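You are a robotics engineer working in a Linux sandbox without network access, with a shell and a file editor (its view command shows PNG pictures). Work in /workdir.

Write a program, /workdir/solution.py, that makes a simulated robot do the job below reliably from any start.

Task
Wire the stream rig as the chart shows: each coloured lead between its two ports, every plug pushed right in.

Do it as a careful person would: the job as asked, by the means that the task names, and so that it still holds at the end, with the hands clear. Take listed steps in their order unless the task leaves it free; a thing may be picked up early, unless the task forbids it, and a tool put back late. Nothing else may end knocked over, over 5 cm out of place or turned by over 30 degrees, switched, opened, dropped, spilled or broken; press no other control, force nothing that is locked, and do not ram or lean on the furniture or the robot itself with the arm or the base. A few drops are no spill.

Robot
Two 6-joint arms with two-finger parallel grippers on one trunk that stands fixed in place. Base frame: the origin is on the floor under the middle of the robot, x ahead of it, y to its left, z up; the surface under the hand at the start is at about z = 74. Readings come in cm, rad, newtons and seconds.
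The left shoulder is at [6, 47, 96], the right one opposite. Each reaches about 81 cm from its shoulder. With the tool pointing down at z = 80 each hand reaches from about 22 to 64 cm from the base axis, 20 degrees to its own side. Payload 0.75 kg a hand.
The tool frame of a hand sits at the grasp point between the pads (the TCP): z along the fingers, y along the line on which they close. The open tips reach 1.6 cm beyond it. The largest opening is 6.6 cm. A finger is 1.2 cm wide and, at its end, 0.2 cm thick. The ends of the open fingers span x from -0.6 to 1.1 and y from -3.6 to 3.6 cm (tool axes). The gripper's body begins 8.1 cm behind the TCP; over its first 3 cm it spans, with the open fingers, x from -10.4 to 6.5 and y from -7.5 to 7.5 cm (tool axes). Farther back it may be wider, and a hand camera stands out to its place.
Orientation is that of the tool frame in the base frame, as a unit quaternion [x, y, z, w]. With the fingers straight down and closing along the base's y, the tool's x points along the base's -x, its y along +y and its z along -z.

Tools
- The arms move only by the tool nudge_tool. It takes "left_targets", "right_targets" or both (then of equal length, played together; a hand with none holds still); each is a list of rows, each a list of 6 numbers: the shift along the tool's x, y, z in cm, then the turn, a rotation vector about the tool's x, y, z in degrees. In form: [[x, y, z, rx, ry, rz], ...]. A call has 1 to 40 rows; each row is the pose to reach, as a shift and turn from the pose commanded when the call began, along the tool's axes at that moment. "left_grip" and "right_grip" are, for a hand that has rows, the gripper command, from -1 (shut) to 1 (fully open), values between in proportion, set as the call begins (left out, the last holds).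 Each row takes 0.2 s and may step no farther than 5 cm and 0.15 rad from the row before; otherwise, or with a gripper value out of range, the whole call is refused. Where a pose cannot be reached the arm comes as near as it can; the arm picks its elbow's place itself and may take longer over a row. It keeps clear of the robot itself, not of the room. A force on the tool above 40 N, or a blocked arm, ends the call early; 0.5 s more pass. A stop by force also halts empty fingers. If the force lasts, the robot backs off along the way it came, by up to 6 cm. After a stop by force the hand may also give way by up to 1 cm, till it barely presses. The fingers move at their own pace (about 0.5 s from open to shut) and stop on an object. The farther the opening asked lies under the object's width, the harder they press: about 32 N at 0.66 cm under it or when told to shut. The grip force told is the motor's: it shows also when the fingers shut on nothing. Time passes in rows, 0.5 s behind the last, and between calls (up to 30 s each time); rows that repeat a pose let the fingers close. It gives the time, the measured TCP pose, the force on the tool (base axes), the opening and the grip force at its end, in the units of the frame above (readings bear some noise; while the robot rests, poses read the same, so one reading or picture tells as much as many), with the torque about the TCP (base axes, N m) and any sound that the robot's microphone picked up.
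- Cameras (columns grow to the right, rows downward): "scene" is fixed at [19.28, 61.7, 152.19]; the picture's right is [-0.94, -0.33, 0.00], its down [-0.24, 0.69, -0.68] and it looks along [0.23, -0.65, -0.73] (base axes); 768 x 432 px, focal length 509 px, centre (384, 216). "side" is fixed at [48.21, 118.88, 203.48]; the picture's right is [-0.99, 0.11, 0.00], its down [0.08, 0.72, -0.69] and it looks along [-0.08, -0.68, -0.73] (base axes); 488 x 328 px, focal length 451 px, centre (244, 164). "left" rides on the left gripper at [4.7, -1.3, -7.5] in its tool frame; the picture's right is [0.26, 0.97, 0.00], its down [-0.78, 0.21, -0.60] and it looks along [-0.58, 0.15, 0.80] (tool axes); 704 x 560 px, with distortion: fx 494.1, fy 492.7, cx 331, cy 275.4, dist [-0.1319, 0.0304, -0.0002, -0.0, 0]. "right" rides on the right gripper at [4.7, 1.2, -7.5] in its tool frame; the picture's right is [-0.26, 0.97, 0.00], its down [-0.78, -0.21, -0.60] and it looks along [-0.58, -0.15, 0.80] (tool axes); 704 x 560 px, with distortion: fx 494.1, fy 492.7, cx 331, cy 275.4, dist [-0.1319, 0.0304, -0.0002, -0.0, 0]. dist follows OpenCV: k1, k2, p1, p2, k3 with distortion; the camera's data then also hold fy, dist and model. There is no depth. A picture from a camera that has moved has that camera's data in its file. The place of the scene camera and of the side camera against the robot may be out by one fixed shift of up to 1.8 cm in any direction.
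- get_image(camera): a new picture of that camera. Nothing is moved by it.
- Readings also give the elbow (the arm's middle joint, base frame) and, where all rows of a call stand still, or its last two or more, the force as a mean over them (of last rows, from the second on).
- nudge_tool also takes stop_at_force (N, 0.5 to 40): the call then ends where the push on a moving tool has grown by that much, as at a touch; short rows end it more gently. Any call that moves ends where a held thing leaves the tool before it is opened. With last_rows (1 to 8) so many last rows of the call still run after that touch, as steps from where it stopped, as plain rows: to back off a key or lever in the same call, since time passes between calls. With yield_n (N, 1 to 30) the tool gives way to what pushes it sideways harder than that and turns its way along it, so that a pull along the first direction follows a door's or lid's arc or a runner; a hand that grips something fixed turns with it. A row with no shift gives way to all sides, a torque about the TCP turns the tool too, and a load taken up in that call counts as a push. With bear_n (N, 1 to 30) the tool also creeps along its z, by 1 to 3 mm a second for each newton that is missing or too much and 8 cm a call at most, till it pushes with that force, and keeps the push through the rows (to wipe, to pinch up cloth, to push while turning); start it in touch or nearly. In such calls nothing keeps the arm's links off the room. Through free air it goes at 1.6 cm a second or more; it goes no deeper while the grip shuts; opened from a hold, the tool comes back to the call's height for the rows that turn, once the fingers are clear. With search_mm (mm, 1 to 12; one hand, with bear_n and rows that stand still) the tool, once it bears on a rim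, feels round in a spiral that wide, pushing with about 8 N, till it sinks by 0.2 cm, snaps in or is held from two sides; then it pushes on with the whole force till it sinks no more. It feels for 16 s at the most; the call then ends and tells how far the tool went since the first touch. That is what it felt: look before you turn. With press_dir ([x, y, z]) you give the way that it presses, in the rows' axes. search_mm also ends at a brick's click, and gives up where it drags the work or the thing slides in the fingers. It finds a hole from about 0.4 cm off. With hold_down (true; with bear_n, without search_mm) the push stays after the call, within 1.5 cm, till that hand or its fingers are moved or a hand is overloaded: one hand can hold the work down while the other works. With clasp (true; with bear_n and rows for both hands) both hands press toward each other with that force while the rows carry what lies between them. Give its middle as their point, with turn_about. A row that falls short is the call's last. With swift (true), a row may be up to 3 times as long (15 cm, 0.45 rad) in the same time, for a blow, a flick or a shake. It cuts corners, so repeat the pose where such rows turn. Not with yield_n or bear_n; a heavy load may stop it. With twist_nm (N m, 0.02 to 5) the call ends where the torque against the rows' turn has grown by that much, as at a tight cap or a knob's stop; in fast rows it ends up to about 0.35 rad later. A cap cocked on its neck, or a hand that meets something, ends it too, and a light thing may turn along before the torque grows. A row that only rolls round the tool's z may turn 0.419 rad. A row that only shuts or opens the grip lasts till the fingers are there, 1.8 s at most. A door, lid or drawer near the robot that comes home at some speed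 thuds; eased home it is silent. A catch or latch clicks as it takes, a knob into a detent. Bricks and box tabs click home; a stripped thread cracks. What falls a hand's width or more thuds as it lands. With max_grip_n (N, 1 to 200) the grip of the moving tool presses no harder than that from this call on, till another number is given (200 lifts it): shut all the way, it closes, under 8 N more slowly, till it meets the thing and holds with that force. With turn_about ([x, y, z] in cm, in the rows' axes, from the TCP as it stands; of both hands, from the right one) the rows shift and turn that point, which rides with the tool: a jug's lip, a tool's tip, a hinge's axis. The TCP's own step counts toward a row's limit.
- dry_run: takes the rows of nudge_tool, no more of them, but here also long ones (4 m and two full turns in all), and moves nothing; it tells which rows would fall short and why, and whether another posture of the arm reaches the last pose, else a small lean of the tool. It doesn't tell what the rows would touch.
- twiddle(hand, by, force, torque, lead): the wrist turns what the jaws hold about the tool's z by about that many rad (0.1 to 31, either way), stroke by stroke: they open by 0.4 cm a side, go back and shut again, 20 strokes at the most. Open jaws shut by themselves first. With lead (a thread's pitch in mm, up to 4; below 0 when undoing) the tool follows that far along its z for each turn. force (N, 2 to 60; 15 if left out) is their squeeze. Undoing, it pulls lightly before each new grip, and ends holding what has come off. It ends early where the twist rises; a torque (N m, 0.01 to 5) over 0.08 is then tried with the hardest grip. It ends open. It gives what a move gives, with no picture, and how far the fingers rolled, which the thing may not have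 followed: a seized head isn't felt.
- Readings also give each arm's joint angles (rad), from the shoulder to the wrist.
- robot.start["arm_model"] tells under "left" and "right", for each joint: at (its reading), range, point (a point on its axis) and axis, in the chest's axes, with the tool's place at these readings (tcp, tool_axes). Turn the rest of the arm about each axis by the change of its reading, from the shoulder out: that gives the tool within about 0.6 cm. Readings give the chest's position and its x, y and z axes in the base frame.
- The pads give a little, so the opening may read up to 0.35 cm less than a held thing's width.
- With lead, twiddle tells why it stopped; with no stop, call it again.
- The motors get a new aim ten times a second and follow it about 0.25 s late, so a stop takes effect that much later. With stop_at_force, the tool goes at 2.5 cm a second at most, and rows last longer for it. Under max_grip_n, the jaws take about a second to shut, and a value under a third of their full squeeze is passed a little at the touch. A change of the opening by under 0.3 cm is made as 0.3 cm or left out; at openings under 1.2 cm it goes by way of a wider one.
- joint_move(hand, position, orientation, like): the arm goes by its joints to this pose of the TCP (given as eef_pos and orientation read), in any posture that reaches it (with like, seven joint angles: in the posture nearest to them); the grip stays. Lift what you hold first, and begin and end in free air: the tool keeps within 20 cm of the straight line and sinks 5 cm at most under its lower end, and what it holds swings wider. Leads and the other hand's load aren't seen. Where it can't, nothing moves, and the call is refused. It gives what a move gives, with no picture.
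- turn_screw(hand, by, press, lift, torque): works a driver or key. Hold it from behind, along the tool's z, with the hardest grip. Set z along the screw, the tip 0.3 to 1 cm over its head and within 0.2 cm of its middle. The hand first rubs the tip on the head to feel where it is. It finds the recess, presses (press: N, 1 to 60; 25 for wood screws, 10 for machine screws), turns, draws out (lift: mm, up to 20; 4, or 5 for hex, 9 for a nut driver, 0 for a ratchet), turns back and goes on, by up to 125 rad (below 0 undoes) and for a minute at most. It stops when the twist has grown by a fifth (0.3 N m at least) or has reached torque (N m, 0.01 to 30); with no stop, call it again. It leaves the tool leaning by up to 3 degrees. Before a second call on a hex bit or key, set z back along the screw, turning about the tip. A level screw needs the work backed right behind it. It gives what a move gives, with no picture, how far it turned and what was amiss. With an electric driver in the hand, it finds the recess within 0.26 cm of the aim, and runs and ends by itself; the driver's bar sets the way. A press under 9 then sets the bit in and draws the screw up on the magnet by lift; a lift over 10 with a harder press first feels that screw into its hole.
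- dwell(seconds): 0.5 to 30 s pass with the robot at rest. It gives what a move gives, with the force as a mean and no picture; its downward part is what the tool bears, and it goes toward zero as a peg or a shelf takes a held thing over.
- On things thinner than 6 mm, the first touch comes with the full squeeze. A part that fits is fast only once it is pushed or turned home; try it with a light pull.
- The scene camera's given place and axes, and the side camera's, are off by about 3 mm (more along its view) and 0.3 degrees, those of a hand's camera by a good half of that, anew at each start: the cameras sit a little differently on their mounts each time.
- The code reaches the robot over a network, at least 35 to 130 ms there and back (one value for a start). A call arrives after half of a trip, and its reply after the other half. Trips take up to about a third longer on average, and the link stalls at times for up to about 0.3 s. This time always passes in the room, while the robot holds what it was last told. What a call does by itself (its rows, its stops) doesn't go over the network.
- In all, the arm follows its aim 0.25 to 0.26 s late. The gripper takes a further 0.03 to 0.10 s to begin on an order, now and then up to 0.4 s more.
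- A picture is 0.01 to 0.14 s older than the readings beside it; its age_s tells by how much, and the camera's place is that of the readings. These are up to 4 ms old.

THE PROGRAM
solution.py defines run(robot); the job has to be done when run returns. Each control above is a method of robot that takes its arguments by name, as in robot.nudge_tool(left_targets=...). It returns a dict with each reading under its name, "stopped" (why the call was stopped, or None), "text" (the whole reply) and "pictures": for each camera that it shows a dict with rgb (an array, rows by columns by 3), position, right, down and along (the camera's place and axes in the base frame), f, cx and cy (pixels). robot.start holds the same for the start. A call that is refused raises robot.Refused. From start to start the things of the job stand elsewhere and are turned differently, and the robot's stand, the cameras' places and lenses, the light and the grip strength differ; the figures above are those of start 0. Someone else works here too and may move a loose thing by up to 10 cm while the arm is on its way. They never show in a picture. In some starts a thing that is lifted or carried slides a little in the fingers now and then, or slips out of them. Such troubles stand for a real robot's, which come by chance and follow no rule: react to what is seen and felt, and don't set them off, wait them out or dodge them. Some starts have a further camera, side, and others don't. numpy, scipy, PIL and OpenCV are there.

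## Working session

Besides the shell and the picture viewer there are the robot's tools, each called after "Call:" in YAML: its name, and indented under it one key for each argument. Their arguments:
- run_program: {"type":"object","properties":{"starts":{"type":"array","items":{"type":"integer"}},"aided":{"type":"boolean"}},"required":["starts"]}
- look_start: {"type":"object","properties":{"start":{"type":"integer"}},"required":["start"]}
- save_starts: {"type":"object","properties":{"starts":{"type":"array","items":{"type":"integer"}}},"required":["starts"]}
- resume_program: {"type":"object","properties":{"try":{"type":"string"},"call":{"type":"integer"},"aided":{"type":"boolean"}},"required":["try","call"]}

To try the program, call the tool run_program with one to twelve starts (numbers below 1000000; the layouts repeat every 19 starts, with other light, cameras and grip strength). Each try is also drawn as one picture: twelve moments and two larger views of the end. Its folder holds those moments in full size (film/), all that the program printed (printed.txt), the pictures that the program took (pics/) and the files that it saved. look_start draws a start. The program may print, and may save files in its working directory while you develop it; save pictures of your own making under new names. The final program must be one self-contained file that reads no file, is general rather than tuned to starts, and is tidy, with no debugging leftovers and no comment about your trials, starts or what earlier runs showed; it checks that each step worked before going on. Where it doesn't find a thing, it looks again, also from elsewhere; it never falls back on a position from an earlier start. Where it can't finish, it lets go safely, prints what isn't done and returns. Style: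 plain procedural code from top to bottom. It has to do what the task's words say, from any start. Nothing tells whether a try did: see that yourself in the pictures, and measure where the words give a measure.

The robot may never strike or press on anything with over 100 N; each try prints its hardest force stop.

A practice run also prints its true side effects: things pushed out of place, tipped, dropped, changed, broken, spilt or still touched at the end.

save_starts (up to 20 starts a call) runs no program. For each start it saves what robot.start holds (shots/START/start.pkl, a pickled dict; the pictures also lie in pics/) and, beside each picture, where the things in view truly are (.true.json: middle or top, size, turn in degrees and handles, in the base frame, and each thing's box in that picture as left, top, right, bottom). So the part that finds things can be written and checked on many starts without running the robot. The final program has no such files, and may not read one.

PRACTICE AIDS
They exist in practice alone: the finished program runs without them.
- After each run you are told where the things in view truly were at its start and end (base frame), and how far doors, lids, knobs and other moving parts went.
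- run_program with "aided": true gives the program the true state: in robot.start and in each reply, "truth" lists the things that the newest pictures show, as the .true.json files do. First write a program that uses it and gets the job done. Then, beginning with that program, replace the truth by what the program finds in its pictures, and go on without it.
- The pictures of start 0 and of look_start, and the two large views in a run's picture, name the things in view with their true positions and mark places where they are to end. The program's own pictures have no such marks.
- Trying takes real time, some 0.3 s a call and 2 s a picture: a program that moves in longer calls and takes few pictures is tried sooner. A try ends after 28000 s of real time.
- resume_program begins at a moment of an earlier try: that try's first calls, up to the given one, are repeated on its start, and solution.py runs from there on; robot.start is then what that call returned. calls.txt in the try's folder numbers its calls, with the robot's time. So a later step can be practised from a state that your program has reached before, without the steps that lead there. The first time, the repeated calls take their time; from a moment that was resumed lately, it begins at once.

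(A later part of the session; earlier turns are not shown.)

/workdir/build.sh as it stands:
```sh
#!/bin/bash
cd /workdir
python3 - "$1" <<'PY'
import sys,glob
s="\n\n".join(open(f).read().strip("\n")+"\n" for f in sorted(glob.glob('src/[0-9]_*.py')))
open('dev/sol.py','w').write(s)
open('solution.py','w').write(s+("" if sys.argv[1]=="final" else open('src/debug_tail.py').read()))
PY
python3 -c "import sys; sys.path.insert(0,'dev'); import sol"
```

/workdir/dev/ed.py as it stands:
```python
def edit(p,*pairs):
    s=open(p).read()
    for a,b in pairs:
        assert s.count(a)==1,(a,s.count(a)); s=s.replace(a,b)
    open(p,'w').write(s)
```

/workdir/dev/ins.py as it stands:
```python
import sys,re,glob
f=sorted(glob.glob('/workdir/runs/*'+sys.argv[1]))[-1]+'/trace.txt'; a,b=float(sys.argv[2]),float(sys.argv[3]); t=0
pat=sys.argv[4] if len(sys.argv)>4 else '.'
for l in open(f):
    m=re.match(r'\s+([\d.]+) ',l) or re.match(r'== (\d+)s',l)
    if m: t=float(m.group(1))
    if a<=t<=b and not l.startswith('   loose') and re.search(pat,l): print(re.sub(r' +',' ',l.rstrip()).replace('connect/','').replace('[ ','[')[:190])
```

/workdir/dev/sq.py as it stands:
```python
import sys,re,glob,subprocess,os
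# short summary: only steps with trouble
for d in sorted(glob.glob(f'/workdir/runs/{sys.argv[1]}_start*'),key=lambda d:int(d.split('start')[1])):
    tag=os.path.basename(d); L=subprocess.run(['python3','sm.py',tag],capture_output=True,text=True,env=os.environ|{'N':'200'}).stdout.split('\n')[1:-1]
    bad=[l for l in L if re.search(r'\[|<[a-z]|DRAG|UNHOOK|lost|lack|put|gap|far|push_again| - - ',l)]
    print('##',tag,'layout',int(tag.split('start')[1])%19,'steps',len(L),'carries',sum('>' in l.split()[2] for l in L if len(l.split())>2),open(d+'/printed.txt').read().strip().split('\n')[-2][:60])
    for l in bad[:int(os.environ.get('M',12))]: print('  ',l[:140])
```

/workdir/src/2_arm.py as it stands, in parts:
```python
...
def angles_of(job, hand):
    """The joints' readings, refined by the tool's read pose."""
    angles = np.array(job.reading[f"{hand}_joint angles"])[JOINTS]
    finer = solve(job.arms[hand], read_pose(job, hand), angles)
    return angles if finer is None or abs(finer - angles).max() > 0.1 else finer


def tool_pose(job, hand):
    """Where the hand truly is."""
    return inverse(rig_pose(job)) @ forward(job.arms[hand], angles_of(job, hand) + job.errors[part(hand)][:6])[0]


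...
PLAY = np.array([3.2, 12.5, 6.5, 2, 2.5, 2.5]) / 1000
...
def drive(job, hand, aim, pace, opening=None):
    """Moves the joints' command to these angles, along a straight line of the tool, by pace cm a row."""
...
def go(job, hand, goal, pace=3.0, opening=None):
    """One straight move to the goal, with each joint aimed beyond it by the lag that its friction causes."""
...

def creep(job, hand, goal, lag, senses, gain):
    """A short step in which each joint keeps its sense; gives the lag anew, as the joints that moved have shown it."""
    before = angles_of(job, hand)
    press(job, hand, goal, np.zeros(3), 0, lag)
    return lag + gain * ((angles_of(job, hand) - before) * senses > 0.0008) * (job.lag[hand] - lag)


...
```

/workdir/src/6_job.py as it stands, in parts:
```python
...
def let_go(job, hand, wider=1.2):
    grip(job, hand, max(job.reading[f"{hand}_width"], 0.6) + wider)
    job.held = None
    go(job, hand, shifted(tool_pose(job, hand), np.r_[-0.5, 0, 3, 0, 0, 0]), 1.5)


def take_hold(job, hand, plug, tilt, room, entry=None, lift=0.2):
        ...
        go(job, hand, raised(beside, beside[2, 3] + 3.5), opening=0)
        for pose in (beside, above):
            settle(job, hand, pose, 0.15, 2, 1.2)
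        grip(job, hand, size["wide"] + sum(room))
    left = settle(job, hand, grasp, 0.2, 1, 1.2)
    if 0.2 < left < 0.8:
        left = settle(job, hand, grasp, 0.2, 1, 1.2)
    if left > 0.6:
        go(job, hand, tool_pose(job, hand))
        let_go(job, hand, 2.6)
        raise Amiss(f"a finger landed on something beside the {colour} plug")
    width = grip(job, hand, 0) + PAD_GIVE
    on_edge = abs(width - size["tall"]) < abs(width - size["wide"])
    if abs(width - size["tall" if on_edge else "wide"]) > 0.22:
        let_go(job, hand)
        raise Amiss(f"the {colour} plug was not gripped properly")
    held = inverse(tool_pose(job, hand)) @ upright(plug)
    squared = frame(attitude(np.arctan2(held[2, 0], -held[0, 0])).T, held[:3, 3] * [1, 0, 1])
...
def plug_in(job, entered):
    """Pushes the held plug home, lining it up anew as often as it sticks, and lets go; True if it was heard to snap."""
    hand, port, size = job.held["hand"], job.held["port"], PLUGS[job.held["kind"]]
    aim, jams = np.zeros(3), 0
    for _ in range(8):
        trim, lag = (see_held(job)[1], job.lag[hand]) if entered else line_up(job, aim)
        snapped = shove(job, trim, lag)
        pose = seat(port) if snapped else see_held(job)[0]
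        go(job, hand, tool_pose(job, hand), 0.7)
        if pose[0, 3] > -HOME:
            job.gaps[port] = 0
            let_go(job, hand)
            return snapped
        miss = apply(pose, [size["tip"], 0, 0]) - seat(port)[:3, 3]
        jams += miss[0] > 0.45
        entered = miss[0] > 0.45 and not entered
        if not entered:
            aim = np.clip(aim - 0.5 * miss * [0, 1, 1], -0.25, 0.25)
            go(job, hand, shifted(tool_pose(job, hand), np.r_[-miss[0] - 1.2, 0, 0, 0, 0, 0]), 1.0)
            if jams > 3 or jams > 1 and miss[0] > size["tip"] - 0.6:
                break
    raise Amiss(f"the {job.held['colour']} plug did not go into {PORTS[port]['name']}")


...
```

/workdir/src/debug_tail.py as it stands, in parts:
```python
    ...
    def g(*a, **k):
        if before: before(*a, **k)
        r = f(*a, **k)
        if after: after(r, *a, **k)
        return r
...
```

View /workdir/view/a.png

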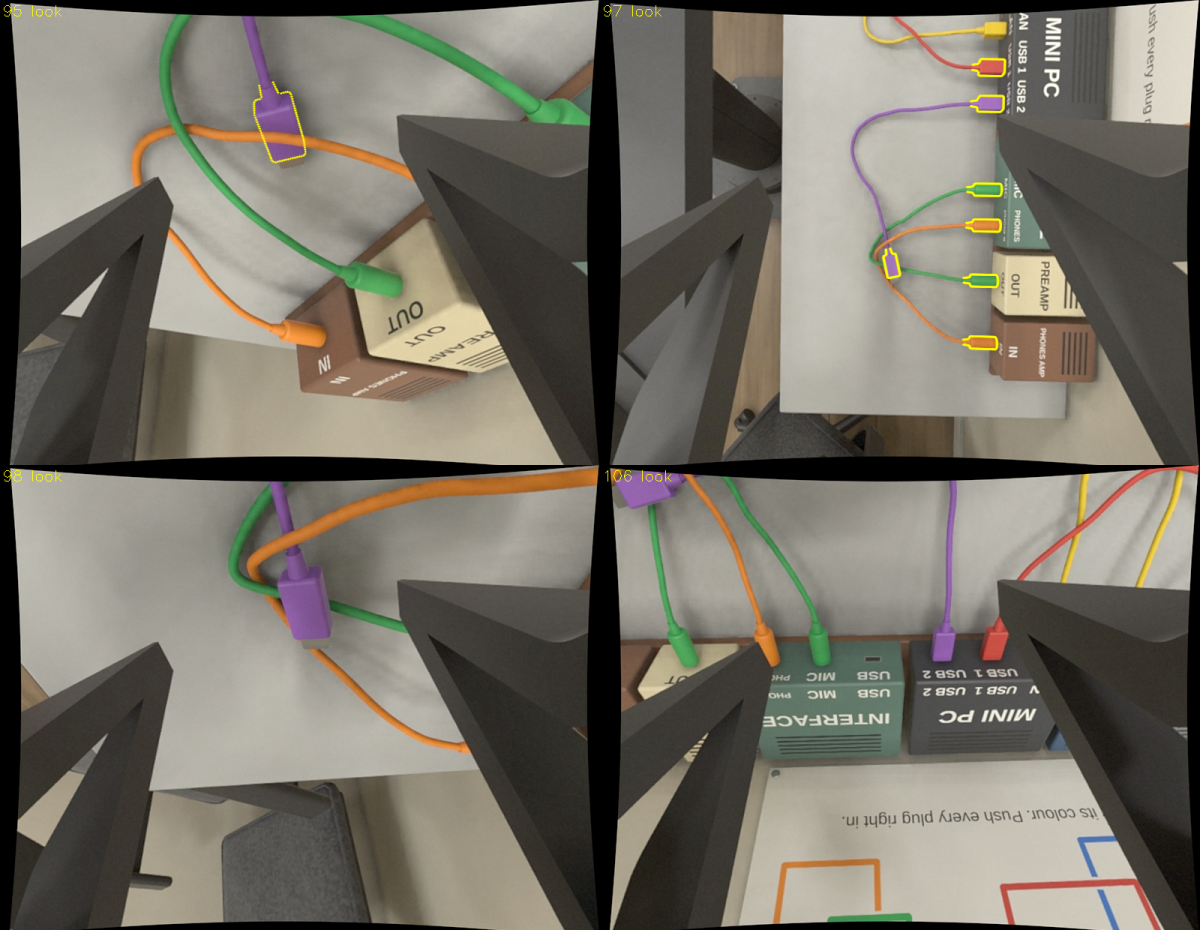

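```bash
cd /workdir && PYTHONPATH=dev python3 - <<'E'
from ed import edit
edit('src/2_arm.py',("""def creep(job""",'''def ease(job, hand):
    """Takes the push off the joints, with the hand staying where it is."""
    lag = np.clip(job.lag[hand], -PLAY, PLAY)
    if not drive(job, hand, angles_of(job, hand) + lag, 0.7):
        job.lag[hand] = lag


def creep(job'''))
edit('src/6_job.py',("""        go(job, hand, tool_pose(job, hand))
        let_go(job, hand, 2.6)""","""        ease(job, hand)
        let_go(job, hand, 2.6)"""),("""        go(job, hand, tool_pose(job, hand), 0.7)
""","""        ease(job, hand)
"""))
E
./build.sh dbg; cd dev; M=7 python3 sq.py 045 | grep -v "^   [0-9]*s black" | cut -c1-130
```

```text
## 045_start33 layout 14 steps 28 carries 7 Every plug was seen to be home in its port.
   405s Pl(-8.0,1.5,42;0.98) #9 K<Y,B<Y r30 - - +
   835s Yl(-8.8,2.9,-10;0.89) #19 Y<P,Y<R ov 96 -0.4,-0.8 3.1 l15 [96:a finger landed on something besid]
   856s Yl(-8.9,6.3,3;0.96) #20 Y<P,Y<R l15 put-10.0,9.3,1
   915s Yr(-10.5,-4.0,-54;0.88) #22 Y<P,Y<R l20 [107:a finger landed on something besid]
   935s Yr(-10.2,-4.0,-55;0.89) #23 Y<P,Y<R l15 [110:a finger landed on something besid]
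## 045_start49 layout 11 steps 21 carries 7 Every plug was seen to be home in its port.
## 045_start58 layout 1 steps 19 carries 4 Every plug was seen to be home in its port.
   768s Kl(-9.5,36.1,48;0.92) #17 B<K l15 + gap4=0.23 gap4=0.19
   801s push_again 4 0.1853543751226241 #17 B<K gap4=0.2 l15 -
## 045_start70 layout 13 steps 29 carries 13 Every plug was seen to be home in its port.
   918s Rr(-10.9,15.9,-10;0.98) #22 B<K,R<B l15 put-10.0,7.7,-4
   943s Rr(-9.9,7.9,-9;0.98) #23 B<K,R<B r15 - + [98:stop 1 (right] putNone <pop>
## 045_start76 layout 0 steps 31 carries 10 Every plug was seen to be home in its port.
   36s UNHOOK Pl(-9.8,0.5,-37;0.98) #0 K<P,P<K,P<R,R<K,R<P l15 put-9.4,8.0,30
   62s UNHOOK Kr(-11.8,10.1,35;0.91) #1 K<P,P<K,P<R,R<K ov 15 0.0,0.0 0.0 l15 put-9.4,2.5,1
   87s UNHOOK Pr(-12.2,-3.2,-19;0.98) #2 K<P,P<K,P<R l15 put-7.4,4.8,-1
   113s UNHOOK Pr(-7.5,4.8,12;0.98) #3 K<P,P<R,R<P l30 put-3.2,24.2,44
   619s Pl(-9.1,1.1,40;0.98) #16 K<Y,B<Y r25 [65:a finger landed on something besid]
## 045_start78 layout 2 steps 29 carries 12 Every plug was seen to be home in its port.
   35s UNHOOK Pr(-9.8,-5.8,-0;0.98) #0 P<Y,Y<P r15 put-10.9,-9.7,-30
   851s UNHOOK Br(-8.6,-1.3,-7E;0.89) #21 K<B,K<R,B<K,R<B,Y<K,Y<B r15 [89:a finger landed on something besid]
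   869s UNHOOK Br(-8.7,-1.4,-10;0.99) #22 K<B,B<K,R<K,R<B,Y<K,Y<B r20 put-5.8,5.4,12
## 045_start80 layout 4 steps 29 carries 8 Every plug was seen to be home in its port.
   321s Yl(-2.3,-1.6,-2;0.98) #7 K<B,B<K l40 [32:a finger landed on something besid]
   525s Pl(-8.6,-10.6,1;0.98) #12 K<B,B<K,Y<O r35 - - - +
   610s Pr(-9.0,-17.6,-43;0.97) #13 K<B,B<K,Y<O r20 - - +
   840s Rr(-2.5,16.7,3;0.98) #18 K<B,B<K,G<O DRAG l
   864s Rr(-4.0,11.9,-21;0.99) #19 K<B,B<K,G<O l15 put-10.0,-0.4,-10
   890s Rr(-10.5,-0.2,-54;0.99) #20 K<B,B<K,G<O,Y<R l30 - - +
## 045_start83 layout 7 steps 28 carries 8 Every plug was seen to be home in its port.
   836s Pr(-10.1,-22.0,-45;0.83) #21 G<P,P<O ov 95 0.9,-0.8 3.1 r15 [95:EDGE 0.99] put-14.0,-24.8,-45 [95:stop 3 (right]
   862s Pr(-13.2,-25.3,-77;0.92) #22 G<P,P<O [98:gone]
   869s Pr(-13.2,-25.3,-77;0.67) #23 G<P,P<O [101:gone] lack[purple] g0
   907s Pr(-13.9,-21.4,-71;0.00) #24 G<P,P<O,lostPr DRAG r
   940s Pr(-17.3,-18.1,-66;0.98) #25 r15 put-10.0,-10.8,-32
## 045_start86 layout 10 steps 30 carries 11 Every plug was seen to be home in its port.
   194s Kr(-13.4,5.6,1;0.92) #4 P<K ov 26 0.0,0.0 3.1 l25 put-6.9,3.6,0
   453s Yr(-8.8,-3.8,-44;0.98) #10 G<P,O<K l30 [50:a finger landed on something besid]
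   475s Yr(-8.8,-3.8,-43;0.99) #11 G<P,O<K l30 put-10.0,3.2,-21
   648s Pr(-9.0,-9.4,0;0.98) #16 O<K,Y<R r15 - - +
   769s Rr(-9.5,7.8,7;0.98) #18 O<K,Y<R r40 [83:a finger landed on something besid]
## 045_start88 layout 12 steps 23 carries 6 Every plug was seen to be home in its port.
   65s UNHOOK Kl(-4.9,12.6,-23;0.95) #0 K<R,R<K l15 put-4.6,23.0,19
   123s Pr(-8.5,-2.4,14;0.99) #2 K<R r20 - - - - +
   216s Pl(-8.7,1.6,45;0.98) #3 K<R r25 - - - +
   830s Yr(-8.8,-0.3,-40;0.98) #18 K<B,R<Y l20 + gap7=0.22
   936s push_again 1 0.10004009228889912 #20 K<B,R<B l15 - gap7=0.29
   960s push_again 7 0.2943525936484713 #20 K<B,R<B gap7=0.29 l40 -
## 045_start91 layout 15 steps 23 carries 8 Every plug was seen to be home in its port.
   450s UNHOOK Kl(-10.1,-1.8,-16;0.93) #10 K<R,P<K,R<K r15 put-6.4,-1.1,10
   694s red -27,-16>18 #16 r [76:pinch]
## 045_start100 layout 5 steps 29 carries 7 Every plug was seen to be home in its port.
   35s UNHOOK Kr(-3.0,8.3,22;0.97) #0 K<P,P<K l25 [12:a finger landed on something besid]
   52s UNHOOK Kr(-3.0,8.3,22;0.96) #1 K<P,P<K l20 put-4.7,-0.3,-21
   426s Rr(-8.1,8.6,-40;0.98) #11 B<R,O<P l25 - - +
   602s Yr(-9.3,-1.4,-45;0.98) #15 R<Y l20 [73:a finger landed on something besid]
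   622s Yr(-9.3,-1.2,-44;0.98) #16 R<Y l15 put-11.5,1.8,-21
```

```bash
cd /workdir/dev && python3 ins.py 045_start88 825 1005 'gap.* 7 |push_again [0-9]|shove|held|rig' | sed 's/np.float64//g' | cut -c1-200 | tail -32; for d in ../runs/045_*; do echo $(basename $d) $(tail -1 $d/trace.txt | sed 's/np.float64//g; s/[()]//g; s/.*gaps//' | python3 -c "import sys; g=eval(sys.stdin.read()); print(len(g),max(g.values()),max(g,key=g.get))"); done
```

```text
 927.2 l plug_in/shove/press [-1.99 35.13 5.17] [0. 0. 16.] F [-11. 2. 2.] w 1.39 | tip [0.54 -0. -0.05] [0.2 0.4 0.2]
 928.1 l plug_in/shove/press [-1.83 35.14 5.17] [0. 0. 15.] F [-17. 2. 6.] w 1.39 | tip [0.69 -0. -0.06] [0.2 0.7 0.2]
 929.1 l plug_in/shove/press [-1.77 35.14 5.15] [0. 0. 15.] F [-18. 2. 6.] w 1.39 | tip [0.75 -0. -0.09] [0.1 0.8 0.1]
 930.2 l plug_in/shove/press [-1.37 35.13 5.14] [-0. 0. 16.] F [-17. -1. 1.] w 1.39 heard: snap | tip [1.16 -0.02 -0.08] [-0. 0.2 0.1]
 shove 0 LAN True
== 936s push_again 1 0.10004009228889912
 pic 120 l plug_in/see_held/look marks 8 True [0.05 -0.04 0.01]
 held at [-0.05 30.81 3.97] ypr [-0.1 0. 0.1] match 0.98 seen 0.63 shift [0.02 0.05 -0.09] [-0.3 0.1 0.1]
 943.1 l plug_in/shove/press [-1.83 30.76 5.38] [0. 0. 15.] F [-6. 3. 2.] w 1.97 | tip [0.85 -0. -0.1 ] [-0.2 0.3 0.1]
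 944.3 l plug_in/shove/press [-1.83 30.74 5.37] [0. 0. 15.] F [-9. 1. 1.] w 1.97 | tip [0.85 -0.01 -0.11] [-0.2 0.3 0.2]
 945.5 l plug_in/shove/press [-1.79 30.74 5.34] [0. 0. 15.] F [-10. -0. 1.] w 1.97 | tip [0.89 -0.01 -0.13] [-0.2 0.1 0.2]
 946.6 l plug_in/shove/press [-1.7 30.74 5.33] [0. 0. 15.] F [-15. 1. 1.] w 1.97 | tip [0.98 -0.01 -0.13] [-0.2 -0. 0.1]
 947.8 l plug_in/shove/press [-1.68 30.73 5.32] [0. -0. 15.] F [-18. -1. 2.] w 1.97 | tip [1.01 -0.02 -0.14] [-0.1 -0.2 -0. ]
 948.9 l plug_in/shove/press [-1.67 30.73 5.3 ] [0. 0. 15.] F [-27. 0. 2.] w 1.97 | tip [1.01 -0.02 -0.16] [-0.2 -0.2 0.1]
 shove 1 VIDEO False
 pic 121 l plug_in/see_held/look marks 8 True [-0.01 -0. 0.05]
 held at [0.1 30.81 3.95] ypr [-0.2 -0.5 0. ] match 0.98 seen 0.63 shift [0.01 -0. -0.01] [0. -0.3 -0. ]
 gap near red 7 0.29 at [-0.29 -0.35 4.07] ypr [-1.4 -1.5 0.4] match 0.97 seen 1.00
== 960s push_again 7 0.2943525936484713
 gap near red 7 0.29 at [-0.29 -0.35 4.07] ypr [-1.5 -1.4 0.5] match 0.99 seen 1.00
 pic 127 l plug_in/see_held/look marks 6 True [0.02 0.04 -0.02]
 held at [-0.12 -0.45 4.02] ypr [0.5 -3.6 -0.1] match 0.90 seen 0.71 shift [0.13 0.05 -0.01] [0.2 -3.5 0. ]
 970.6 l plug_in/shove/press [-2.3 -0.55 5.98] [-0. -0. 37.] F [-9. 10. 0.] w 1.57 | tip [0.78 -0.12 -0.02] [-0.2 -0.1 -0. ]
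 972.4 l plug_in/shove/press [-2.29 -0.57 5.95] [-0. -0. 37.] F [-7. -0. 3.] w 1.57 | tip [0.79 -0.13 -0.05] [-0.1 -0. -0.1]
 974.1 l plug_in/shove/press [-2.23 -0.58 5.95] [-1. -0. 37.] F [-12. -3. 3.] w 1.57 | tip [0.86 -0.15 -0.04] [-0.3 -0.2 0. ]
 975.9 l plug_in/shove/press [-2.2 -0.59 5.97] [-1. 0. 37.] F [-22. 6. 2.] w 1.57 | tip [0.89 -0.16 -0.02] [-0.4 -0.2 0.2]
 978.0 l plug_in/shove/press [-2.15 -0.53 6.06] [-0. 0. 38.] F [-5. 7. 1.] w 1.57 stopped in row 6 (left hand): the arm was blocked; the commanded pose is now the | tip [0.95 -0.09 0.1 ] [-0
 shove 7 USB False
 pic 128 l plug_in/see_held/look marks 6 True [0.01 0.02 -0.03]
 held at [-0.03 -0.42 4.07] ypr [-0.2 0.9 0.3] match 0.90 seen 0.71 shift [-0.08 0.01 -0.05] [0. 1.5 0. ]
 gap near red 7 -0.01 at [0.01 -0.39 4.05] ypr [-0.3 0.7 -0. ] match 0.98 seen 1.00
rig [54.01 1.88 73.78] -0.0032596169568972393 gaps {0: (-0.01), 1: (-0.0), 2: (-0.03), 3: (0.05), 4: (0.02), 5: (0.01), 6: np.floa
045_start100 14 0.08 13
045_start33 14 0.07 8
045_start49 14 0.09 11
045_start58 14 0.11 4
045_start70 14 0.07 3
045_start76 14 0.06 1
045_start78 14 0.09 6
045_start80 14 0.08 8
045_start83 14 0.06 9
045_start86 14 0.06 9
045_start88 14 0.08 6
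045_start91 14 0.08 7
```

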